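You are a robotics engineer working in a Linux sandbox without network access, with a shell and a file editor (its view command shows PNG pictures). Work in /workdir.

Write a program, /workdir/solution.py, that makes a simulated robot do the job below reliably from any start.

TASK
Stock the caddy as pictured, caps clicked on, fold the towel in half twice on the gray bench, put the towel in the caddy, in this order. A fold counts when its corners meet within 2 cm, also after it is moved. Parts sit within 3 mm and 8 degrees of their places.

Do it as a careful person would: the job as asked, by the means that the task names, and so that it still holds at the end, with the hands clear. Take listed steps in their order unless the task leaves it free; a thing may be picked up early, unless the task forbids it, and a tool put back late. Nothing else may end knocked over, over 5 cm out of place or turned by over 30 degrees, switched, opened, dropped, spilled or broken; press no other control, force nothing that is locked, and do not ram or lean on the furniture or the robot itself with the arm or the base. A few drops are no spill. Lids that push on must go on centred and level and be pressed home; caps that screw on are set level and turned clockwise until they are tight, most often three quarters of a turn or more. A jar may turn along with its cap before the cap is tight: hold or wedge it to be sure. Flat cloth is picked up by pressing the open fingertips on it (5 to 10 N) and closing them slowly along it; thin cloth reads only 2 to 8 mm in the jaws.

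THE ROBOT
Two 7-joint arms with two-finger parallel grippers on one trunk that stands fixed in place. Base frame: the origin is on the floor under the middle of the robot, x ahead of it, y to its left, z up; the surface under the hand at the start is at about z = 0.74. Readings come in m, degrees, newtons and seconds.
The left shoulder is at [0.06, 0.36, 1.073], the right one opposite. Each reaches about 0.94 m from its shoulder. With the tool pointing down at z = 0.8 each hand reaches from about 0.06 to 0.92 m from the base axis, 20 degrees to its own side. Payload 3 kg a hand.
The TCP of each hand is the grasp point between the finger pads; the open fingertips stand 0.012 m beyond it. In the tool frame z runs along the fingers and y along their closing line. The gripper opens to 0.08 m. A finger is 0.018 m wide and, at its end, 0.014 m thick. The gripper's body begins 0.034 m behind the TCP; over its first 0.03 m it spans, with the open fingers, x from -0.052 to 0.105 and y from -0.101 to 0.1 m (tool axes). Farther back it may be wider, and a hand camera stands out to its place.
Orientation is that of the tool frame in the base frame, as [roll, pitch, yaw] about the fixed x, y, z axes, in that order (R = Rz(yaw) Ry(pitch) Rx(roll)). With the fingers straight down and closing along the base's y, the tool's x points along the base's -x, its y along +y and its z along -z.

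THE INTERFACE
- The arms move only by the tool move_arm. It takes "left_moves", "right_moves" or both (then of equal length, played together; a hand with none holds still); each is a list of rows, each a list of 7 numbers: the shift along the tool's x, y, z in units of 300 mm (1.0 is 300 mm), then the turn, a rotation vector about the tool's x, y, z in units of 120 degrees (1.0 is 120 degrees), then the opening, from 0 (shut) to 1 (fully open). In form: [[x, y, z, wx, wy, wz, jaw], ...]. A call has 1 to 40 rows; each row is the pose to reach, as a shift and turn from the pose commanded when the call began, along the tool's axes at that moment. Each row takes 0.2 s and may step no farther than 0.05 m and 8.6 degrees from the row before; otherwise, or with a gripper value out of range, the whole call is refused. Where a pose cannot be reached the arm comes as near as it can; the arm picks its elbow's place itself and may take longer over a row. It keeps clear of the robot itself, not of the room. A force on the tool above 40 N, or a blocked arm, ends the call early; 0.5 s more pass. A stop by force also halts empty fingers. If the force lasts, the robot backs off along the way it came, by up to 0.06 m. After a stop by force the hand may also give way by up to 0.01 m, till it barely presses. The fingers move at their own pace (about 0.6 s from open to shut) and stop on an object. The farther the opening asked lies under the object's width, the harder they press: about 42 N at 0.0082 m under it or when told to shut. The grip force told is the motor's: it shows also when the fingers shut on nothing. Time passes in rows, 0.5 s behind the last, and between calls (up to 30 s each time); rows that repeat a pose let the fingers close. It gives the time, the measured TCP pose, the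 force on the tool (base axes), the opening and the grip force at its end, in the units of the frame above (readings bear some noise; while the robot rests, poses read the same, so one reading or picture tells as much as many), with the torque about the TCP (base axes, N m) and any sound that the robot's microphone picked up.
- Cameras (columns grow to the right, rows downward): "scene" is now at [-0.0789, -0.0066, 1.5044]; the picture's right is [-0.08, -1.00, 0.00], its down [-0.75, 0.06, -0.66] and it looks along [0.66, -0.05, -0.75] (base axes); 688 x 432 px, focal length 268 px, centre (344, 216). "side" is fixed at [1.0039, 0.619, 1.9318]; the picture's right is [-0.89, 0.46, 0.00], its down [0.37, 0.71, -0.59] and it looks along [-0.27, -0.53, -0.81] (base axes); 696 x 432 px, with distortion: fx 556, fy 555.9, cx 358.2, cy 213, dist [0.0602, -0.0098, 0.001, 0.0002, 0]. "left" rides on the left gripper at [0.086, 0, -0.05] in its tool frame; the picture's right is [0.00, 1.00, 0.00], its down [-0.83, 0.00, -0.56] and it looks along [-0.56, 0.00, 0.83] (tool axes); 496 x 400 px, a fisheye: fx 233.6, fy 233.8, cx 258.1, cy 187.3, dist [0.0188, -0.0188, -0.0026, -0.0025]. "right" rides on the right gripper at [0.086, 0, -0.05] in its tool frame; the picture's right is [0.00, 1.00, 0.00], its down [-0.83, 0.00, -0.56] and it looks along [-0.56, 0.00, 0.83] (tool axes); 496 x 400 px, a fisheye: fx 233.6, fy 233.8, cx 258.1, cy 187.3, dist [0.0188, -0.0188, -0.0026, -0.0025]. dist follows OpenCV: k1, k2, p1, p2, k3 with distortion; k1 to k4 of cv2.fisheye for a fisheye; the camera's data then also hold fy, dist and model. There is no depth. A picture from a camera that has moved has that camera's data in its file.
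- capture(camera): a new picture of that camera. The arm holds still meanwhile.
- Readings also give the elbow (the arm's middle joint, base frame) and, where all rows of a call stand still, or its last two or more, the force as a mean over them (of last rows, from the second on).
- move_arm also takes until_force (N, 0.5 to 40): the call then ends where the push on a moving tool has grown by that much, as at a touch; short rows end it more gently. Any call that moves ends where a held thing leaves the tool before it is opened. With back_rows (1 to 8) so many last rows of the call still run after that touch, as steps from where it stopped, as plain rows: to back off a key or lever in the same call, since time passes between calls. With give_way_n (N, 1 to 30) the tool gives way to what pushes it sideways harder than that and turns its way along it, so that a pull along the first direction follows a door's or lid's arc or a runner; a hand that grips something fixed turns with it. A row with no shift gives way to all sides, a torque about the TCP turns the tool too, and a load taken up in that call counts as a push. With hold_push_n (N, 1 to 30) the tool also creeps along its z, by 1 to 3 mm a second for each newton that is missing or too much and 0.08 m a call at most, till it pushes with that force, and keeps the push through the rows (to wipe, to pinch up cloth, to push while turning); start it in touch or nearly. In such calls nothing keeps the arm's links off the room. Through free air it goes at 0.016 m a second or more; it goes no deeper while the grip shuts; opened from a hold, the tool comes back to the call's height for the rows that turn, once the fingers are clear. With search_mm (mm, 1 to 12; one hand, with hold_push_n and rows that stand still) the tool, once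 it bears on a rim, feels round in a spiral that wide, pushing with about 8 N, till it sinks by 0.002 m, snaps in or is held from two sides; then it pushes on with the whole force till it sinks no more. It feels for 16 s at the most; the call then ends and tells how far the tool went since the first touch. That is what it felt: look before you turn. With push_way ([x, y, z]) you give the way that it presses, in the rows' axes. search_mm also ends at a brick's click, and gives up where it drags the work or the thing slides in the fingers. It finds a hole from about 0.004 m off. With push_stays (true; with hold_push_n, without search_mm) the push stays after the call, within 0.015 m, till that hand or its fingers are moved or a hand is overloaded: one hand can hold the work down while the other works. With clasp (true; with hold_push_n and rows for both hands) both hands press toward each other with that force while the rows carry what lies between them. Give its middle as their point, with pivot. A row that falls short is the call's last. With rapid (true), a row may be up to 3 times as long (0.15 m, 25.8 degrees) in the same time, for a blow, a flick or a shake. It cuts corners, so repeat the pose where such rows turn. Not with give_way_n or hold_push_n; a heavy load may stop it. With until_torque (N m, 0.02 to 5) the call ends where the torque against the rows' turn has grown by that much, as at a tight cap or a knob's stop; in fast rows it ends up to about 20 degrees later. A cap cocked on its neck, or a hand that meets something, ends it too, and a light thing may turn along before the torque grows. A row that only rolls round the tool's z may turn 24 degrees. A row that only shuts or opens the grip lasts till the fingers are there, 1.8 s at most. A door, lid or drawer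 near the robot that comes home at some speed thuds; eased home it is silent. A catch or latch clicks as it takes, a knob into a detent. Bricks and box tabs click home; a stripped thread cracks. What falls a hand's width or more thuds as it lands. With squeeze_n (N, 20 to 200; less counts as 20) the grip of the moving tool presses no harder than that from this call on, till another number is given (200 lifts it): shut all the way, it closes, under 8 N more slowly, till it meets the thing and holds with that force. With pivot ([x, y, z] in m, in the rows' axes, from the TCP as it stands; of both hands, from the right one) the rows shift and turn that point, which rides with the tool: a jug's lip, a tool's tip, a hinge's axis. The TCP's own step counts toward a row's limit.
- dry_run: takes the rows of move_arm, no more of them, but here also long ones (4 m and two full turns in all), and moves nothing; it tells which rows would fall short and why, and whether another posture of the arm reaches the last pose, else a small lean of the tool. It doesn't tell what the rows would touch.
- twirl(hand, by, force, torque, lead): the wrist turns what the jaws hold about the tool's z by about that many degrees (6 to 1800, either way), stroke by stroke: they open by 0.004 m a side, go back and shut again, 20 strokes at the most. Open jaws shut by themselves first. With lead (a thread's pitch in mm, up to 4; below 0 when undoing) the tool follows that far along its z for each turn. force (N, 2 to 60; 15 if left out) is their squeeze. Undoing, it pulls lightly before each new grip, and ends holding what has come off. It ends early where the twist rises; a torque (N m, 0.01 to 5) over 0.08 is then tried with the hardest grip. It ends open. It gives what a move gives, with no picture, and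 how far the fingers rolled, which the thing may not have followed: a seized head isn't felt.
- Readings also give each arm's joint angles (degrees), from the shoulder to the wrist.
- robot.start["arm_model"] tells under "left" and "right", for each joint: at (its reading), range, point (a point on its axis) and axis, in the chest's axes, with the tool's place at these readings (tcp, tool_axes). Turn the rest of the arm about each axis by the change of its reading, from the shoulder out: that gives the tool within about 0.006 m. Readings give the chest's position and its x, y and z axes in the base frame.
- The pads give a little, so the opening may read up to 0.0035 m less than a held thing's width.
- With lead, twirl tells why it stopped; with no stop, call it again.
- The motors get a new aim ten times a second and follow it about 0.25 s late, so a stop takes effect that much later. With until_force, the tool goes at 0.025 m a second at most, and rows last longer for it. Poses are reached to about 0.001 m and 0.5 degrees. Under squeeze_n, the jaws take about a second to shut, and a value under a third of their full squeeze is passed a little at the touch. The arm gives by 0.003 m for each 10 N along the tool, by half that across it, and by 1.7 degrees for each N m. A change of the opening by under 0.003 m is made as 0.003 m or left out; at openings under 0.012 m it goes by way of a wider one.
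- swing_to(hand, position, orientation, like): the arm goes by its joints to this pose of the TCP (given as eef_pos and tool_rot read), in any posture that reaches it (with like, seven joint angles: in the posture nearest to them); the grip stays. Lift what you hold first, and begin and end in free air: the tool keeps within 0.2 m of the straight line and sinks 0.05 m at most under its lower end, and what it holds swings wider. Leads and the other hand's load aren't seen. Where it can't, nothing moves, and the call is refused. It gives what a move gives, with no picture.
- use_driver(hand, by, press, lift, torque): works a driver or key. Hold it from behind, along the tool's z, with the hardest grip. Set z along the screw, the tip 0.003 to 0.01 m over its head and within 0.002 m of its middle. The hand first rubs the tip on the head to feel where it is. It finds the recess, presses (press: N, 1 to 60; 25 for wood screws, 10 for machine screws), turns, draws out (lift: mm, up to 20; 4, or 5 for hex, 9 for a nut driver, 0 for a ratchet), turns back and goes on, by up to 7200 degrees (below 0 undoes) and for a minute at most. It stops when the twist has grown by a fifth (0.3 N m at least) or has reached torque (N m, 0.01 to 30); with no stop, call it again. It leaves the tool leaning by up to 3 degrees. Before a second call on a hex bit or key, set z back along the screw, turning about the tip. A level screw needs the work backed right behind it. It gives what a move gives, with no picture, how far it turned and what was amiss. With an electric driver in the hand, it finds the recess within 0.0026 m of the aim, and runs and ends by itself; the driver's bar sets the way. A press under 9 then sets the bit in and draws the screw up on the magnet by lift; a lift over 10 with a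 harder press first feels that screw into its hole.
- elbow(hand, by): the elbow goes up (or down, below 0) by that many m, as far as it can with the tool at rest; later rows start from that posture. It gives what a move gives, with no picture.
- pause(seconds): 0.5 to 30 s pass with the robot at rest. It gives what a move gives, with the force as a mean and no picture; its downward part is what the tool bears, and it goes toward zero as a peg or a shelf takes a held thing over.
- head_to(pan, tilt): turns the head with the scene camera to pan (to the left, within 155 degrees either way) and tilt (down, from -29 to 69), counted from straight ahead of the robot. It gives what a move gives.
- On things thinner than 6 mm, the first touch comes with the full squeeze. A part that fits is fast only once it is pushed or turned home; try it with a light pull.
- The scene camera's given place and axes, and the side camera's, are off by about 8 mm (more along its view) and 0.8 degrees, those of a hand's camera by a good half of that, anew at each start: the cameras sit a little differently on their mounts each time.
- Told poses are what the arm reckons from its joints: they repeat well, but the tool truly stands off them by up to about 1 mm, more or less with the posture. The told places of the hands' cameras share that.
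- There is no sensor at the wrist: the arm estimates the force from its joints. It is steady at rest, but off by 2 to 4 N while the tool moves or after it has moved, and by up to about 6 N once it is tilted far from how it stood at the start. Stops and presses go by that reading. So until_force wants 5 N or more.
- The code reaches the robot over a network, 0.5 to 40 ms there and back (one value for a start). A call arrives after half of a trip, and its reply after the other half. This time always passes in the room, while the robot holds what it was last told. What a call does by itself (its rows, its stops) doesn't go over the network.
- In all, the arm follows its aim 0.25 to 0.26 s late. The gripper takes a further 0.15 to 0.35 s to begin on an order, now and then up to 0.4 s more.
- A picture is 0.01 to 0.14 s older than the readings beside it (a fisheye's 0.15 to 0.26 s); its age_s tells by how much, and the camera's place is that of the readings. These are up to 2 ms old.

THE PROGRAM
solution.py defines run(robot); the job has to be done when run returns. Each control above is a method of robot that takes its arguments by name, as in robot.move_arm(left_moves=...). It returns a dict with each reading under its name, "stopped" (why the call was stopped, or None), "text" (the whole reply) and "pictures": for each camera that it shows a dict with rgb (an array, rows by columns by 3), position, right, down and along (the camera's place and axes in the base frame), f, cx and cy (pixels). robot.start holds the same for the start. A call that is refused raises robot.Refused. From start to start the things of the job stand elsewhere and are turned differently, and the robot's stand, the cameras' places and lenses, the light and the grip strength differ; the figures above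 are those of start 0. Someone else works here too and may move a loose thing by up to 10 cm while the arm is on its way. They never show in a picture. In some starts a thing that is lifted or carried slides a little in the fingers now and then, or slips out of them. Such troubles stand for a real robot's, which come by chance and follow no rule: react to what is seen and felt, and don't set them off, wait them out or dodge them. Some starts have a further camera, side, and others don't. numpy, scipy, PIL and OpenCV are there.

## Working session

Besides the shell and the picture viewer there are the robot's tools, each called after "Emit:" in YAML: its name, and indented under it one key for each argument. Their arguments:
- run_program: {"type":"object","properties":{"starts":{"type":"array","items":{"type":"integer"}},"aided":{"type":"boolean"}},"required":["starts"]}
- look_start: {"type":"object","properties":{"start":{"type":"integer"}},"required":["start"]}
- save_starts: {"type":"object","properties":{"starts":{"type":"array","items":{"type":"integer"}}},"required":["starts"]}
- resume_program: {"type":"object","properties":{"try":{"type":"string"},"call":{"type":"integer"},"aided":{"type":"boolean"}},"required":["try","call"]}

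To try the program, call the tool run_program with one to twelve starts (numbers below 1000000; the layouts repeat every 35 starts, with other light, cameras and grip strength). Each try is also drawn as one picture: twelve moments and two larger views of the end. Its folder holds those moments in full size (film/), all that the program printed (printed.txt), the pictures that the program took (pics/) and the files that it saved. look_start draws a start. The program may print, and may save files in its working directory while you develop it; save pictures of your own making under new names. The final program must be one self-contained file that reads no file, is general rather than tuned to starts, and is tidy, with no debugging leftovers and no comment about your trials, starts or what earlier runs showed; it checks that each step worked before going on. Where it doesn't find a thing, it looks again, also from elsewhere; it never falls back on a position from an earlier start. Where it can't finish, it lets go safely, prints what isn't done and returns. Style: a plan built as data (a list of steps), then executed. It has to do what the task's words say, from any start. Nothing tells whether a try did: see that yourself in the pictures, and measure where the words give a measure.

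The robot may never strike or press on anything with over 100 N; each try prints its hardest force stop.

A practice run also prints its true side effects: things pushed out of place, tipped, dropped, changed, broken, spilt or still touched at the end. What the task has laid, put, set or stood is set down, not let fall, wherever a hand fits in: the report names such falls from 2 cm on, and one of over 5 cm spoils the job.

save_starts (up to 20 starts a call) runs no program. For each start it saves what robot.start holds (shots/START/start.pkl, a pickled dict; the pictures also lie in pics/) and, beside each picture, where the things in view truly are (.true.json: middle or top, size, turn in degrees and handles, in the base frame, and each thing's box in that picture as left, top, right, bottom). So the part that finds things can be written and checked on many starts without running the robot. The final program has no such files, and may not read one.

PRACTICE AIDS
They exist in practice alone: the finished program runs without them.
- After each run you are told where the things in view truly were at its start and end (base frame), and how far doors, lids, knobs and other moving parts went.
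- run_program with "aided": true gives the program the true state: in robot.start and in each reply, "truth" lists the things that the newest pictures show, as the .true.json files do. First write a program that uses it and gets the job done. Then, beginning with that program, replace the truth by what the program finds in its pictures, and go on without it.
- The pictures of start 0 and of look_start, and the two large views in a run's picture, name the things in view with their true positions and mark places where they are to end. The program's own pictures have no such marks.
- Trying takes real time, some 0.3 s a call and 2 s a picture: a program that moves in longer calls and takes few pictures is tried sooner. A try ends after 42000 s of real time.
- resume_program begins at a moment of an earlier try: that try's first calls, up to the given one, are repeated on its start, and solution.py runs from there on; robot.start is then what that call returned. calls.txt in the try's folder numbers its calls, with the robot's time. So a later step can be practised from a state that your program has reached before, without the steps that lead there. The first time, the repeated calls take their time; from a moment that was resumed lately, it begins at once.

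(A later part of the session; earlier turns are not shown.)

View /workdir/dev/a.png

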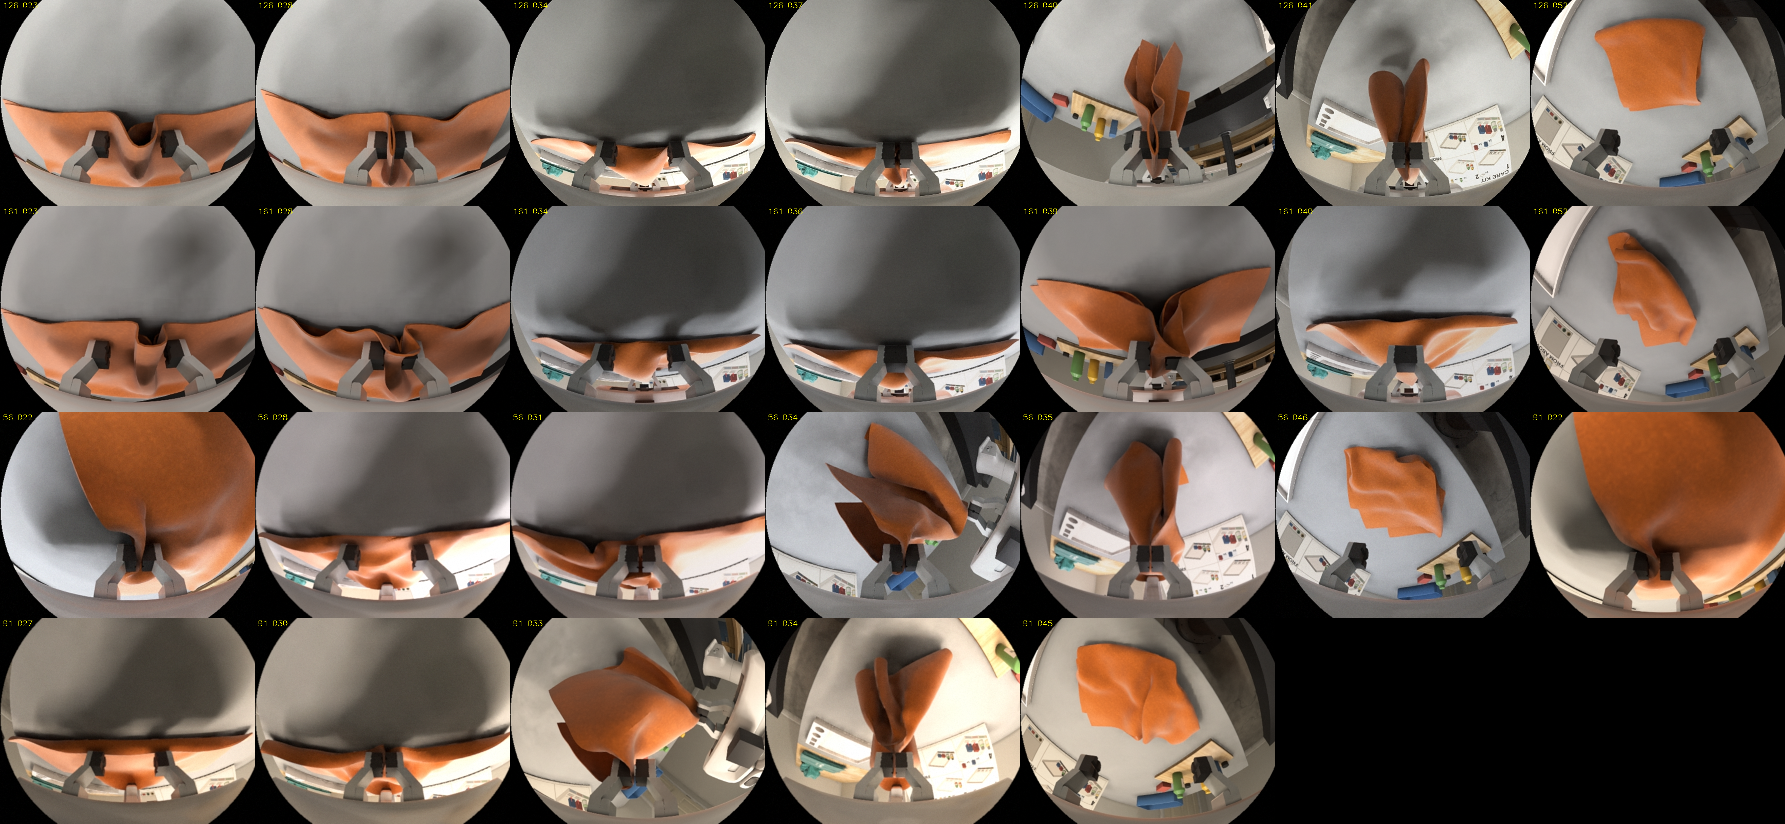

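```bash
cd /workdir; ls; ls dev src; cat dev/xcore.py; cat dev/xcloth.py
```

```text
dev
pics
runs
shots
solution.py
src
start0
dev:
a.png
b.png
explore_base.py
lastruns.sh
listing.py
listing2.py
sheet.py
t_kin.py
t_scan.py
xbase.py
xcloth.py
xcore.py
xshow.py
xzoom.py

src:
a_geom.py
import numpy as np, time, pickle, cv2
from scipy.spatial.transform import Rotation as Rot
np.set_printoptions(precision=4,suppress=True,linewidth=200)
def pose(p,R):
    T=np.eye(4);T[:3,:3]=R;T[:3,3]=p;return T
_f=open('log.txt','w')
def print(*a):
    _f.write(' '.join(map(str,a))+'\n'); _f.flush()
DOWN=np.diag([-1.,1,-1])
def Rz(a): return Rot.from_euler('z',a,degrees=True).as_matrix()
def Ry(a): return Rot.from_euler('y',a,degrees=True).as_matrix()
def Rx(a): return Rot.from_euler('x',a,degrees=True).as_matrix()
def blend(A,B,t):
    rv=Rot.from_matrix(A[:3,:3].T@B[:3,:3]).as_rotvec()
    return pose(A[:3,3]+(B[:3,3]-A[:3,3])*t,A[:3,:3]@Rot.from_rotvec(rv*t).as_matrix())
def ang(A,B): return np.degrees(Rot.from_matrix(A[:3,:3].T@B[:3,:3]).magnitude())
class Bot:
    def __init__(s,robot):
        s.r=robot; s.last=robot.start; s.log=[]
        s.cmd={h:s.meas(h) for h in('left','right')}; s.jaw={h:min(1,s.last[h+'_gripper_width']/.08) for h in('left','right')}
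    def meas(s,h):
        return pose(s.last[h+'_eef_pos'],Rot.from_euler('xyz',s.last[h+'_tool_rot'],degrees=True).as_matrix())
    def rows(s,h,Ts,jaws):
        A=np.linalg.inv(s.cmd[h]); out=[]
        for T,j in zip(Ts,jaws):
            D=A@T
            out.append([*map(float,D[:3,3]/.3),*map(float,Rot.from_matrix(D[:3,:3]).as_rotvec(degrees=True)/120),float(j)])
        return out
    def go(s,paths,jaw=None,step=.04,n=None,ramp=False,quiet=True,**kw):
        paths={h:(p if isinstance(p,list) else [p]) for h,p in paths.items()}
        m=len(next(iter(paths.values()))); tr={h:[] for h in paths}; prev=dict(s.cmd)
        for i in range(m):
            k=n or int(max(max(1,np.ceil(np.linalg.norm(p[i][:3,3]-prev[h][:3,3])/step),np.ceil(ang(p[i],prev[h])/8)) for h,p in paths.items()))
            for h,p in paths.items():
                tr[h]+=[blend(prev[h],p[i],(j+1)/k) for j in range(k)]; prev[h]=p[i]
        N=len(tr[h]); J={h:(np.linspace(s.jaw[h],jaw,N+1)[1:] if ramp else [s.jaw[h] if jaw is None else jaw]*N) for h in paths}
        for a in range(0,N,40):
            s.last=s.r.move_arm(**{h+'_moves':s.rows(h,tr[h][a:a+40],J[h][a:a+40]) for h in paths},**kw)
            for h in paths:
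                s.jaw[h]=J[h][a:a+40][-1]; T=tr[h][a:a+40][-1]; M=s.meas(h)
                s.cmd[h]=M if s.last['stopped'] or 'hold_push_n' in kw or np.linalg.norm(M[:3,3]-T[:3,3])>.004 else T
            if s.last['stopped']: break
        if not quiet:
          for h in paths:
            print('go',h,paths[h][-1][:3,3],'n',N,'->',s.last[h+'_eef_pos'],s.last[h+'_tool_rot'],'F',s.last[h+'_force'],'w',s.last[h+'_gripper_width'],s.last[h+'_gripper_force'],str(s.last['stopped'])[:90],'t',s.last['time'])
        ex=[l for l in s.last['text'].split('\n') if not l.startswith(('time','left_','right_','chest','head','stop')) and 'joints allow' not in l]
        if ex: print('   ',ex)
        s.log.append(s.last)
        return s.last
    def up(s,hs,dz,**kw): return s.go({h:pose(s.cmd[h][:3,3]+[0,0,dz],s.cmd[h][:3,:3]) for h in hs},**kw)
    def cap(s,c):
        r=s.r.capture(camera=c); s.log.append(r); return r
    def towel(s,c='side'):
        r=s.cap(c); t=[t for t in r['truth'] if t['name']=='towel']
        if t: s.tw=t[0]; return np.array(t[0]['own_corners'])
        if t: print('   towel',t[0]['own_corners'],t[0].get('top_z'),t[0].get('lies_open'),{k:v for k,v in t[0].items() if k not in('name','centre','corners','own_corners','top_z','lies_open','box')}); return np.array(t[0]['own_corners'])
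    def save(s): pickle.dump([s.r.start]+s.log,open('log.pkl','wb'))
import os,json,itertools
Z=np.array([0,0,1.])
def unit(v): v=np.array(v,float); return v/np.linalg.norm(v)
def at(p,z): return np.array([p[0],p[1],z])
def facing(y):
    "tool down, tool y along y"
    y=unit([y[0],y[1],0]); return np.column_stack([np.cross(y,-Z),y,-Z])
REC={}
def mm(v): return np.round(np.array(v)*1000).astype(int).tolist()
def gaps(b,tag):
    C=b.towel()
    if C is None: C=b.towel('scene')
    d=lambda i,j:np.round((C[i]-C[j])[:2]*1000).astype(int).tolist()
    mx=max(np.linalg.norm(C[i]-C[j]) for i,j in itertools.combinations(range(4),2))
    print('  ',tag,'03',d(0,3),'12',d(1,2),'01',d(0,1),'32',d(3,2),'max',round(mx*1000),'top',b.tw['top_z'],b.tw['lies_open'])
    REC[tag]=C.tolist(); return C
def touch(b,h,z=.742):
    T=b.cmd[h].copy(); T[2,3]=z
    b.go({h:T},step=.002,until_force=5)
def close(b,H,F,n,shift=None):
    for k in range(3):
        r=b.go({h:pose(b.cmd[h][:3,3]+(0 if shift is None else shift),b.cmd[h][:3,:3]) for h in H},n=n,jaw=0,ramp=True,hold_push_n=F)
        print('   pinch',[(r[h+'_gripper_width'],r[h+'_gripper_force'],r[h+'_eef_pos'][2]) for h in H],str(r['stopped'])[:70])
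        if not r['stopped']: break
        for h in H: b.jaw[h]=min(1,r[h+'_gripper_width']/.08)
        shift=None
def lay(b,H,way,travel,end_z,tilt,n=12,flat=.04,step=.025):
    way=np.array(way,float); S={h:b.cmd[h].copy() for h in H}; ax=np.cross([0,0,1],way)
    path={h:[] for h in H}
    for t in np.linspace(0,1,n+1)[1:]:
        u=min(1,t*travel/(travel-flat))
        for h in H:
            p=S[h][:3,3]+way*t*travel; p[2]=S[h][2,3]+(end_z-S[h][2,3])*u
            path[h].append(pose(p,Rot.from_rotvec(ax*tilt*u,degrees=True).as_matrix()@S[h][:3,:3]))
    b.go(path,step=step)
def letgo(b,H,way,Rs,fw=.03,jaw=1):
    way=np.array(way,float)
    b.go({h:pose(b.cmd[h][:3,3]+way*fw,b.cmd[h][:3,:3]) for h in H},n=6,jaw=jaw,ramp=True)
    b.go({h:pose(b.cmd[h][:3,3]+way*.01+[0,0,.08],Rs[h]) for h in H},step=.02)
def fold1(b,w=.045,F=6,iy=.05,tilt=15,zend=.775,travel=.24,bias=0,fw=.03,xs=.10,mix=0):
    H=('left','right'); sg={'left':1,'right':-1}
    C=b.towel('side'); c=C.mean(0)
    ey=unit(C[0]+C[3]-C[1]-C[2]); ex=unit(C[2]+C[3]-C[0]-C[1]); ey=unit(ey*(1-mix)+mix*np.cross(Z,ex)); ex=np.cross(ey,Z)
    P={h:c+ex*bias+ey*sg[h]*(.171-iy) for h in H}; R={h:facing(ex*sg[h]) for h in H}
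    b.go({h:[pose(at(P[h],.92),R[h]),pose(at(P[h],.76),R[h])] for h in H},jaw=w/.08)
    for h in H: touch(b,h)
    close(b,H,F,14); print('   moved',mm((b.towel()-C)@ex),b.tw['top_z'])
    b.go({h:pose(at(P[h],.935),R[h]) for h in H},step=.02)
    b.go({h:pose(at(P[h]+ex*xs,.925),R[h]) for h in H},step=.02)
    lay(b,H,-ex,travel,zend,tilt)
    letgo(b,H,-ex,R,fw); C=gaps(b,'f1')
    b.go({'left':pose([.45,.35,1.0],DOWN)})
    return C
def fold2(b,C,w=.08,dx=0,F=10,n=14,bias=0,tilt=15,zend=.78,travel=.24,fw=.03,pics=True):
    h='right'; H=[h]
    ey=unit((C[0]+C[3]-C[1]-C[2])*[1,1,0]); ex=np.cross(ey,Z); R=facing(ey)
    c=C.mean(0)+ex*(dx-.083)+ey*bias
    b.go({h:[pose(at(c,.86),R),pose(at(c,.772),R)]},jaw=w/.08); touch(b,h)
    close(b,H,F,n); print('   moved',mm((b.towel()-C)@ey),b.tw['top_z']); b.cap('right')
    b.go({h:pose(at(c,.95),R)},step=.02); print('   hang z',mm(b.towel()[:,2]),b.last[h+'_gripper_width']); b.cap('right')
    b.go({h:pose(at(c+ey*.12,.94),R)},step=.02)
    lay(b,H,-ey,travel,zend,tilt)
    letgo(b,H,-ey,{h:R},fw); C=gaps(b,'f2')
    m=C.mean(0)-ex*.083-ey*.083
    b.go({h:pose(at(m+ex*.03,.90),R)}); b.cap('right')
    return C,ex,ey
def start_no():
    import re
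    m=re.search(r'start(\d+)',os.getcwd()); return int(m.group(1)) if m else None
def lean(axis,a): return Rot.from_rotvec(np.array(axis)*a,degrees=True).as_matrix()
def fold2b(b,C,w=.048,F=16,n=14,bias=0,tilt=15,zend=.778,travel=.24,fw=.03,a=12,i0=.022,i1=.025,far='right',ys=.16):
    near='left' if far=='right' else 'right'; H=[near,far]
    ey=unit((C[0]+C[3]-C[1]-C[2])*[1,1,0]); ex=np.cross(ey,Z)
    c=C.mean(0)+ey*bias
    P={near:c-ex*(.163-i0),far:c-ex*i1}
    R={near:lean(ey,-a)@facing(ey),far:lean(ey,a)@facing(-ey)}
    sg=1 if far=='right' else -1
    b.go({far:pose(at(P[far]+ex*.05-ey*sg*.1,.95),facing(-ex*sg)),near:pose(at(P[near]+ey*sg*.25,.95),facing(ey))},jaw=w/.08)
    b.go({far:pose(at(P[far]+ex*.01,.81),R[far]),near:pose(at(P[near]+ey*sg*.25,.9),R[near])})
    b.go({near:[pose(at(P[near]-ex*.01,.81),R[near]),pose(at(P[near],.765),R[near])],far:[b.cmd[far],pose(at(P[far],.765),R[far])]})
    print('  q',b.last['left_joint angles'],b.last['right_joint angles'])
    for h in H: touch(b,h)
    close(b,H,F,n); print('   moved',mm((b.towel()-C)@ey),b.tw['top_z'])
    for h in H: b.cap(h)
    b.go({h:pose(at(P[h],.94),R[h]) for h in H},step=.02); print('   hang z',mm(b.towel()[:,2]),[b.last[h+'_gripper_width'] for h in H])
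    for h in H: b.cap(h)
    b.go({h:pose(at(P[h]+ey*ys,.93),R[h]) for h in H},step=.02)
    lay(b,H,-ey,travel,zend,tilt); gaps(b,'held')
    letgo(b,H,-ey,R,fw); C=gaps(b,'f2')
    b.go({near:pose(at(P[near]+ey*sg*.3,.98),facing(ey))})
    b.go({far:pose(at(C.mean(0)-ex*.11-ey*.083,.92),facing(-ey))}); b.cap(far)
    return C,ex,ey
def edge_pinch(b,h,E,out,R,reach=.041,w=.056,F=10,n=14,tip=1.5,z0=.768):
    "E point on the edge, out = outward normal; inner finger stays put"
    ax=np.cross(Z,out); R=lean(ax,tip)@R
    P=E-out*(reach-w/2)
    b.go({h:[pose(at(P,.84),R),pose(at(P,z0),R)]},jaw=w/.08); touch(b,h); print('   touch z',b.last[h+'_eef_pos'][2])
    Q=E-out*(reach-.002)
    for k in range(3):
        r=b.go({h:pose(at(Q,b.cmd[h][2,3]),R)},n=n,jaw=0,ramp=True,hold_push_n=F)
        print('   epinch',r[h+'_gripper_width'],r[h+'_gripper_force'],r[h+'_eef_pos'][2],r[h+'_force'],str(r['stopped'])[:70])
        if not r['stopped']: break
        b.jaw[h]=min(1,r[h+'_gripper_width']/.08)
    return Q
def fold2c(b,C,reach=.041,w=.056,F=10,tip=1.5,k=.7,tilt=20,zend=.772,short=.04,dx=0):
    h='right'
    ey=unit((C[0]+C[3]-C[1]-C[2])*[1,1,0]); ex=np.cross(ey,Z); R=facing(ey)
    A=(C[0]+C[3])/2-ex*(.083-dx); B=(C[1]+C[2])/2-ex*(.083-dx)
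    Q=edge_pinch(b,h,A,ey,R,reach,w,F,tip=tip); print('   moved',mm((b.towel()-C)@ey),b.tw['top_z']); b.cap(h)
    Eend=B+ey*short; mid=(Q+Eend)/2; rad=np.linalg.norm((Q-Eend)[:2])/2; z0=b.cmd[h][2,3]
    P=[pose(at(mid+ey*rad*np.cos(t),z0+(zend-z0)*t/np.pi+k*rad*np.sin(t)),lean(ex,tilt*t/np.pi)@R) for t in np.linspace(0,np.pi,17)[1:]]
    b.go({h:P[:8]},step=.02); print('   mid',mm(b.towel()-C),b.last[h+'_gripper_width']); b.cap(h)
    b.go({h:P[8:]},step=.02); gaps(b,'held'); b.cap(h)
    T=b.cmd[h]; b.go({h:T},n=4,jaw=.4,ramp=True)
    b.go({h:[pose(T[:3,3]-ey*.02+Z*.01,T[:3,:3]),pose(T[:3,3]-ey*.04+Z*.06,R)]},step=.01); C=gaps(b,'f2')
    b.go({h:pose(at(C.mean(0)-ex*.05+ey*.083,.90),R)},jaw=1); b.cap(h)
    return C,ex,ey
def hd(a): return np.array([np.cos(np.radians(a)),np.sin(np.radians(a)),0])
def cam(d): return Rz(np.degrees(np.arctan2(-d[1],-d[0])))@DOWN
def rel(C,c,u,e): return [mm([(p-c)@u,(p-c)@e]) for p in C]
def gaps2(b,tag,u,e,c=None):
    C=b.towel()
    d=lambda i,j:mm([(C[i]-C[j])@u,(C[i]-C[j])@e])
    mx=max(np.linalg.norm(C[i]-C[j]) for i,j in itertools.combinations(range(4),2))
    print('  ',tag,'03',d(0,3),'12',d(1,2),'01',d(0,1),'32',d(3,2),'max',round(mx*1000),'z',mm(C[:,2]-.74),'top',b.tw['top_z'],'' if c is None else rel(C[:2],c,u,e))
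    return C
def fold1r(b,th=-45,off=(-.02,.02),w=.045,F=6,iy=.05,t0=20,tilt=15,zend=.775,d0=-.13,d1=.08,fw=.03):
    H=('left','right'); sg={'left':1,'right':-1}
    C=b.towel('side'); c=C.mean(0)
    ey=unit(C[0]+C[3]-C[1]-C[2]); ex=np.cross(ey,Z)
    P={h:c+ey*sg[h]*(.171-iy) for h in H}; R={h:facing(ex*sg[h]) for h in H}
    b.go({h:[pose(at(P[h],.92),R[h]),pose(at(P[h],.76),R[h])] for h in H},jaw=w/.08)
    for h in H: touch(b,h)
    close(b,H,F,14)
    b.go({h:pose(at(P[h],.935),R[h]) for h in H},step=.02)
    e=hd(th);u=hd(th+90);way=-e; c2=c+[*off,0]
    def pair(p,z,a,t):
        v=hd(a); return {h:pose(at(p+v*sg[h]*(.171-iy),z),lean(v,-t)@cam(v*sg[h])) for h in H}
    K=[pair(c+(c2+way*d0-c)*s,.935-.01*s,90+th*s,t0*s) for s in np.linspace(0,1,7)[1:]]
    b.go({h:[k[h] for k in K] for h in H},step=.025)
    K=[]
    for s in np.linspace(0,1,13)[1:]:
        q=min(1,s*(d1-d0)/(d1-d0-.04)); K.append(pair(c2+way*(d0+(d1-d0)*s),.925+(zend-.925)*q,90+th,t0+(tilt-t0)*q))
    b.go({h:[k[h] for k in K] for h in H},step=.025)
    letgo(b,H,way,{h:cam(u*sg[h]) for h in H},fw); C=gaps2(b,'f1',u,e,c2)
    return C
def fold2d(b,C,reach=.041,w=.056,F=10,tip=2,k=.7,tilt=10,zend=.772,short=.04,a=17,i0=.022,i1=.022,W=.163,rj=1,back=0):
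    H=('left','right')
    u=unit((C[0]+C[3]-C[1]-C[2])*[1,1,0]); e=np.cross(u,Z)
    A=(C[0]+C[3])/2; B=(C[1]+C[2])/2
    off={'right':-e*i0,'left':-e*(W-i1)}
    R={'right':lean(u,a)@cam(e),'left':lean(u,-a)@cam(-e)}
    ax=np.cross(Z,u); Rt={h:lean(ax,tip)@R[h] for h in H}
    P={h:A+off[h]-u*(reach-w/2) for h in H}
    b.go({'left':pose(at(P['left']-e*.12,.93),cam(-e)),'right':pose(at(P['right']+e*.06-u*.1,.93),cam(e))},jaw=w/.08)
    b.go({h:[pose(at(P[h]+(off[h]+e*W/2)*.3,.84),Rt[h]),pose(at(P[h],.775),Rt[h])] for h in H})
    for h in H: touch(b,h)
    print('   touch',[b.last[h+'_eef_pos'][2] for h in H],b.last['left_joint angles'],b.last['right_joint angles'])
    Q={h:A+off[h]-u*(reach-.002) for h in H}
    for n in range(3):
        r=b.go({h:pose(at(Q[h],b.cmd[h][2,3]),Rt[h]) for h in H},n=14,jaw=0,ramp=True,hold_push_n=F)
        print('   epinch',[(r[h+'_gripper_width'],r[h+'_eef_pos'][2]) for h in H],str(r['stopped'])[:70])
        if not r['stopped']: break
        for h in H: b.jaw[h]=min(1,r[h+'_gripper_width']/.08)
    print('   moved',mm((b.towel()-C)@u)); b.cap('right'); b.cap('left')
    L=(A-u*(reach-.002)-B-u*short)@u; z0={h:b.cmd[h][2,3] for h in H}
    path={h:[pose(at(Q[h]-u*L/2*(1-np.cos(t)),z0[h]+(zend-z0[h])*t/np.pi+k*L/2*np.sin(t)),lean(ax,-tilt*t/np.pi)@R[h]) for t in np.linspace(0,np.pi,17)[1:]] for h in H}
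    b.go(path,step=.02); gaps2(b,'held',u,e); b.cap('right')
    b.go({h:pose(b.cmd[h][:3,3]+u*back,b.cmd[h][:3,:3]) for h in H},n=8,jaw=rj,ramp=True); gaps2(b,'open',u,e); b.cap('right')
    b.go({h:pose(b.cmd[h][:3,3]-u*.01+Z*.08,R[h]) for h in H},step=.015); C=gaps2(b,'f2',u,e)
    m=C.mean(0)+u*.083-e*.083
    b.go({'left':pose(at(m-e*.25+u*.1,.98),cam(-e))})
    b.go({'right':pose(at(m-e*.03,.90),cam(e))},jaw=1); b.cap('right')
    return C,u,e
def fold2m(b,C,w=.05,F=20,n=14,a=17,i0=.02,i1=.025,W=.163,t0=10,tilt=15,zend=.778,d0=-.12,d1=.09,fw=.03,bias=0,stage=0):
    H=('left','right')
    u=unit((C[0]+C[3]-C[1]-C[2])*[1,1,0]); e=np.cross(u,Z)
    A=C.mean(0)+u*bias
    off={'right':-e*i0,'left':-e*(W-i1)}
    R={'right':lean(u,-a)@cam(e),'left':lean(u,a)@cam(-e)}
    if R['right'][:,2]@e>0: R={'right':lean(u,a)@cam(e),'left':lean(u,-a)@cam(-e)}
    ax=np.cross(Z,-u)
    P={h:A+off[h] for h in H}
    b.go({'left':pose(at(P['left']-e*.12+u*.05,.93),cam(-e)),'right':pose(at(P['right']+e*.06-u*.05,.93),cam(e))},jaw=w/.08)
    b.go({h:[pose(at(P[h]+(off[h]+e*W/2)*.3,.84),R[h]),pose(at(P[h],.772),R[h])] for h in H})
    for h in H: touch(b,h)
    b.go({h:b.cmd[h] for h in H},n=6,hold_push_n=F)
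    close(b,H,F,n)
    print('   moved',mm((b.towel()-C)@u)); b.cap('right'); b.cap('left')
    b.go({h:pose(at(P[h],.935),R[h]) for h in H},step=.02)
    print('   hang z',mm(b.towel()[:,2]-.74),[b.last[h+'_gripper_width'] for h in H]); b.cap('right')
    way=-u
    b.go({h:pose(at(P[h]+way*d0,.925),lean(ax,t0)@R[h]) for h in H},step=.02)
    path={h:[] for h in H}
    for s in np.linspace(0,1,13)[1:]:
        q=min(1,s*(d1-d0)/(d1-d0-.04))
        for h in H: path[h].append(pose(at(P[h]+way*(d0+(d1-d0)*s),.925+(zend-.925)*q),lean(ax,t0+(tilt-t0)*q)@R[h]))
    b.go(path,step=.025); gaps2(b,'held',u,e)
    letgo(b,H,way,R,fw); C=gaps2(b,'f2',u,e,A)
    m=C.mean(0)-u*.083-e*.083
    b.go({'left':pose(at(m-e*.25+u*.1,.98),cam(-e))})
    b.go({'right':pose(at(m+e*.0,.92),cam(e))},jaw=1); b.cap('right')
    return C,u,e
def fold2z(b,C,mode='z',reach=.041,w=.056,F=10,tip=2,k=.7,tilt=15,zend=.775,short=.04,a=17,i0=.035,i1=.015,W=.163,rj=.6,fw=.02,lat=0,iron=0):
    H=('left','right')
    u=unit((C[0]+C[3]-C[1]-C[2])*[1,1,0]); e=np.cross(u,Z); c=C.mean(0)
    A=(C[0]+C[3])/2
    off={'right':-e*i0,'left':-e*(W-i1)}
    R={'right':lean(u,a)@cam(e),'left':lean(u,-a)@cam(-e)}
    ax=np.cross(Z,u); Rt={h:lean(ax,tip)@R[h] for h in H}
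    P={h:A+off[h]-u*(reach-w/2) for h in H}
    b.go({'left':pose(at(P['left']-e*.12,.93),cam(-e)),'right':pose(at(P['right']+e*.06-u*.1,.93),cam(e))},jaw=w/.08)
    b.go({h:[pose(at(P[h]+(off[h]+e*W/2)*.3,.84),Rt[h]),pose(at(P[h],.775),Rt[h])] for h in H})
    for h in H: touch(b,h)
    close(b,H,F,14)
    C1=b.towel(); print('   moved',mm((C1-C)@u),mm((C1-C)@e)); b.cap('right')
    def pair(s,z,t,l=0): return {h:pose(at(c+off[h]+u*s+e*l,z),lean(ax,t)@R[h]) for h in H}
    def run(K,step=.025): b.go({h:[k[h] for k in K] for h in H},step=step)
    s0=(b.cmd['right'][:3,3]-c)@u; z0=b.cmd['right'][2,3]
    if mode=='z':
        run([pair(s0-.03,.85,0),pair(.03,1.0,0),pair(.02,1.07,0),pair(.02,1.07,0)],.03); gaps2(b,'hang',u,e,c)
        run([pair(-.20,.878,0)],.02); C1=gaps2(b,'leg1',u,e,c); b.cap('right')
        B=(C1[1]+C1[2])/2; d=1; s1=(B-c)@u-short; l=(B-c)@e+lat
        run([pair(-.20+(s1+.20)*t,zend+(.878-zend)*np.cos(t*np.pi/2)**.8,tilt*t,l*t) for t in np.linspace(0,1,11)[1:]],.02)
    else:
        B=(C1[1]+C1[2])/2; d=-1; s1=(B-c)@u+short; l=(B-c)@e+lat; L=s0-s1
        run([pair(s0-L/2*(1-np.cos(t)),z0+(zend-z0)*t/np.pi+k*L/2*np.sin(t),-tilt*t/np.pi,l*t/np.pi) for t in np.linspace(0,np.pi,17)[1:]],.02)
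    gaps2(b,'held',u,e,c); b.cap('right')
    b.go({h:pose(b.cmd[h][:3,3]+u*d*fw,b.cmd[h][:3,:3]) for h in H},n=6,jaw=rj,ramp=True); gaps2(b,'open',u,e); b.cap('right')
    if iron:
        run([pair(s1+d*fw,iron,0,l),pair(s1+d*.09,iron,0,l)],.008)
    b.go({h:pose(b.cmd[h][:3,3]+u*d*.02+Z*.08,R[h]) for h in H},step=.015); C=gaps2(b,'f2',u,e)
    m=C.mean(0)-d*u*.083-e*.083
    b.go({'left':pose(at(m-e*.25+u*.1,.98),cam(-e))})
    b.go({'right':pose(at(m+e*.0,.90),cam(e))},jaw=1); b.cap('right'); C=gaps2(b,'f2',u,e)
    return C,u,e
def push_pinch(b,H,out,w,F,n=11,end=.003,lag=1):
    "jaws shut while the inner finger stays put"
    S={h:b.cmd[h].copy() for h in H}
    ws=list(np.linspace(w,.012,n+1)[1:])+[0]*4
    sh=[0]*lag+[(w-max(x,end))/2 for x in ws]
    r=b.r.move_arm(**{h+'_moves':b.rows(h,[pose(S[h][:3,3]-out*s,S[h][:3,:3]) for s in sh[:len(ws)]],[x/.08 for x in ws]) for h in H},hold_push_n=F); b.last=r
    for h in H: b.cmd[h]=b.meas(h); b.jaw[h]=0
    if r['stopped']:
        print('   stop',r['stopped'][:60],[r[h+'_gripper_width'] for h in H])
        r=b.go({h:pose(at(S[h][:3,3]-out*sh[-1],b.cmd[h][2,3]),S[h][:3,:3]) for h in H},n=4,jaw=0,hold_push_n=F)
    print('   ppinch',[(r[h+'_gripper_width'],r[h+'_gripper_force']) for h in H])
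def fold2e(b,C,reach=.041,w=.056,F=10,tip=2,k=.7,tilt=10,zend=.772,short=.042,a=17,i0=.02,i1=.018,W=.163,rj=.5,lat=0,iron=.764,pics=True):
    H=('left','right')
    u=unit((C[0]+C[3]-C[1]-C[2])*[1,1,0]); e=np.cross(u,Z); c=C.mean(0)
    A=(C[0]+C[3])/2
    off={'right':-e*i0,'left':-e*(W-i1)}
    R={'right':lean(u,a)@cam(e),'left':lean(u,-a)@cam(-e)}
    ax=np.cross(Z,u); Rt={h:lean(ax,tip)@R[h] for h in H}
    P={h:A+off[h]-u*(reach-w/2) for h in H}
    b.go({'left':pose(at(P['left']-e*.12,.93),cam(-e)),'right':pose(at(P['right']+e*.06-u*.1,.93),cam(e))},jaw=w/.08)
    b.go({h:[pose(at(P[h]+(off[h]+e*W/2)*.3,.84),Rt[h]),pose(at(P[h],.768),Rt[h])] for h in H})
    for h in H: touch(b,h)
    push_pinch(b,H,u,w,F)
    C1=b.towel(); print('   moved',mm((C1-C)@u),mm((C1-C)@e))
    def pair(s,z,t,l=0): return {h:pose(at(c+off[h]+u*s+e*l,z),lean(ax,t)@R[h]) for h in H}
    def run(K,step=.025): b.go({h:[k[h] for k in K] for h in H},step=step)
    s0=(b.cmd['right'][:3,3]-c)@u; z0=b.cmd['right'][2,3]
    B=(C1[1]+C1[2])/2; s1=(B-c)@u+short; l=(B-c)@e+lat; L=s0-s1
    run([pair(s0-L/2*(1-np.cos(t)),z0+(zend-z0)*t/np.pi+k*L/2*np.sin(t),-tilt*t/np.pi,l*t/np.pi) for t in np.linspace(0,np.pi,17)[1:]],.02)
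    gaps2(b,'held',u,e)
    b.go({h:b.cmd[h] for h in H},n=4,jaw=rj)
    run([pair(s1,iron,0,l),pair(s1-.085,iron,0,l)],.008)
    b.go({h:pose(b.cmd[h][:3,3]+Z*.08,R[h]) for h in H},step=.015)
    C=b.towel(); m=C.mean(0)+u*.083-e*.083
    b.go({'left':pose(at(m-e*.2+u*.2,.98),cam(-e))})
    b.go({'right':pose(at(m+e*.0,.90),cam(e))},jaw=1); b.cap('right'); C=gaps2(b,'f2',u,e)
    return C,u,e
def transfer(b,C,u,e,along=.08,reach=.041,w=.056,F=10,tip=2,zc=.79,zend=.775,tilt=10,fw=.025):
    h='right'
    bay=np.array([t for t in b.r.start['truth'] if t['name']=='caddy' and 'centre' in t][0]['centre'])+[.029,0,0]
    E=C.mean(0)+u*along; E=E+e*(max(C@e)-E@e)*.5
    R=lean(np.cross(Z,e),tip)@facing(-e); P=E-e*(reach-w/2)
    b.go({h:[pose(at(P,.86),R),pose(at(P,.772),R)]},jaw=w/.08); touch(b,h)
    push_pinch(b,[h],e,w,F); gaps2(b,'grip',u,e); b.cap(h)
    p0=b.cmd[h][:3,3].copy(); p3=bay+[0,-.045,0]; Y=np.array([0,1.,0])
    p1=at([bay[0],p0[1]-abs(bay[0]-p0[0]),0],0); K=[]
    for t in np.linspace(0,1,21)[1:]:
        p=(1-t)**2*p0+2*t*(1-t)*p1+t*t*p3; d=unit(((1-t)*(p1-p0)+t*(p3-p1))*[1,1,0])
        z=np.interp(t,[0,.12,.8,1],[p0[2],zc,zc,zend]); K.append(pose(at(p,z),lean(np.cross(Z,d),tilt*min(1,t*4))@facing(-d)))
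    b.go({h:K},step=.015); gaps2(b,'in',np.array([1.,0,0]),-Y); b.cap(h)
    b.go({h:pose(b.cmd[h][:3,3]-Y*fw,b.cmd[h][:3,:3])},n=6,jaw=.5,ramp=True)
    b.go({h:[pose(b.cmd[h][:3,3]+Z*.06,facing(Y)),pose(at(bay,.92),facing(Y))]},step=.015); b.go({h:b.cmd[h]},jaw=1); b.cap(h); gaps2(b,'END',np.array([1.,0,0]),-Y,bay)
def shut(b,H,w,F,n=10,to=0):
    ws=list(np.linspace(w,max(to,.012),n+1)[1:])+[to]*(3 if to==0 else 1)
    r=b.r.move_arm(**{h+'_moves':[[0,0,0,0,0,0,x/.08] for x in ws] for h in H},hold_push_n=F); b.last=r
    for h in H: b.cmd[h]=b.meas(h); b.jaw[h]=to/.08
    if r['stopped']:
        print('   stop',r['stopped'][:60],[r[h+'_gripper_width'] for h in H])
        r=b.go({h:b.cmd[h] for h in H},n=4,jaw=to/.08,hold_push_n=F)
    print('   shut',[(r[h+'_gripper_width'],r[h+'_gripper_force']) for h in H])
def fold2h(b,C,mode='edge',reach=.041,w=.056,F=10,tip=3,roll=32,a=15,ws=.045,Fs=10,sp=.158,t0=10,tilt=10,zend=.78,d0=-.10,d1=.11,fw=.03,pull=0,i0=.018,F1=3,F2=18):
    H=('left','right')
    u=unit((C[0]+C[3]-C[1]-C[2])*[1,1,0]); e=np.cross(u,Z); A=C.mean(0)
    h='right'
    b.go({'left':pose(at(A-e*.28+u*.05,.93),cam(-e))},jaw=ws/.08)
    if mode=='edge':
        R0=cam(-u); R=lean(np.cross(Z,e),tip)@R0; P=A-e*(reach-w/2)
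        b.go({h:[pose(at(P-u*.05,.9),R),pose(at(P,.82),R),pose(at(P,.764),R)]},jaw=w/.08); touch(b,h)
        push_pinch(b,[h],e,w,F); b.cap(h)
        Rr=lean(np.cross(Z,e),roll)@R0
        b.go({h:pose(at(b.cmd[h][:3,3]+e*.004,.775),Rr)},step=.005)
    else:
        R0=cam(e); P=(C[2]+C[3])/2-e*i0
        b.go({h:[pose(at(P-u*.05,.9),R0),pose(at(P,.82),R0),pose(at(P,.764),R0)]},jaw=1); touch(b,h)
        shut(b,[h],.08,F1,to=.045); print('   moved',mm((b.towel()-C)@u)); b.cap(h)
        b.go({h:pose(b.cmd[h][:3,3]+u*((C[0]+C[1]-C[2]-C[3])@u/2),R0)},n=4,hold_push_n=F1)
        b.go({h:b.cmd[h]},n=8,hold_push_n=F2); shut(b,[h],.045,F2); b.cap(h)
        Rr=lean(np.cross(Z,e),18)@R0
        b.go({h:pose(at(b.cmd[h][:3,3],.76),Rr)},step=.005)
    C1=b.towel(); print('   moved',mm((C1-C)@u),mm((C1-C)@e))
    h='left'; Rl=lean(np.cross(Z,e),-a)@cam(-e); P=A-e*(sp-((C1-C)@e).mean()*0)
    b.go({h:[pose(at(P-e*.03,.84),Rl),pose(at(P,.775),Rl)]}); touch(b,h); b.cap(h)
    shut(b,[h],ws,Fs); b.cap(h)
    S={'left':b.cmd['left'][:3,3]-e*pull,'right':b.cmd['right'][:3,3].copy()}; Rs={'left':Rl,'right':Rr}; way=-u; ax=np.cross(Z,way)
    def pair(d,z,t): return {h:pose(at(S[h]+way*d,z),lean(ax,t)@Rs[h]) for h in H}
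    def run(K,step=.025): b.go({h:[k[h] for k in K] for h in H},step=step)
    run([pair(0,.935,0)],.02); C1=gaps2(b,'hang',u,e); print('   w',[b.last[h+'_gripper_width'] for h in H]); b.cap('right'); b.cap('left')
    run([pair(d0,.925,t0)],.02)
    run([pair(d0+(d1-d0)*s,.925+(zend-.925)*min(1,s*(d1-d0)/(d1-d0-.04)),t0+(tilt-t0)*s) for s in np.linspace(0,1,13)[1:]])
    gaps2(b,'held',u,e)
    b.go({h:pose(b.cmd[h][:3,3]+way*(fw if h=='left' or mode!='edge' else fw*.3),b.cmd[h][:3,:3]) for h in H},n=6,jaw=.55,ramp=True)
    b.go({h:pose(b.cmd[h][:3,3]-b.cmd[h][:3,2]*.08,b.cmd[h][:3,:3]) for h in H},step=.015)
    C=b.towel(); m=C.mean(0)-u*.083-e*.083
    b.go({'left':pose(at(m-e*.2+u*.25,.98),cam(-e))})
    b.go({'right':pose(at(m+u*.0,.90),cam(-u))},jaw=1); b.cap('right'); C=gaps2(b,'f2',u,e,A)
    return C,u,e
```

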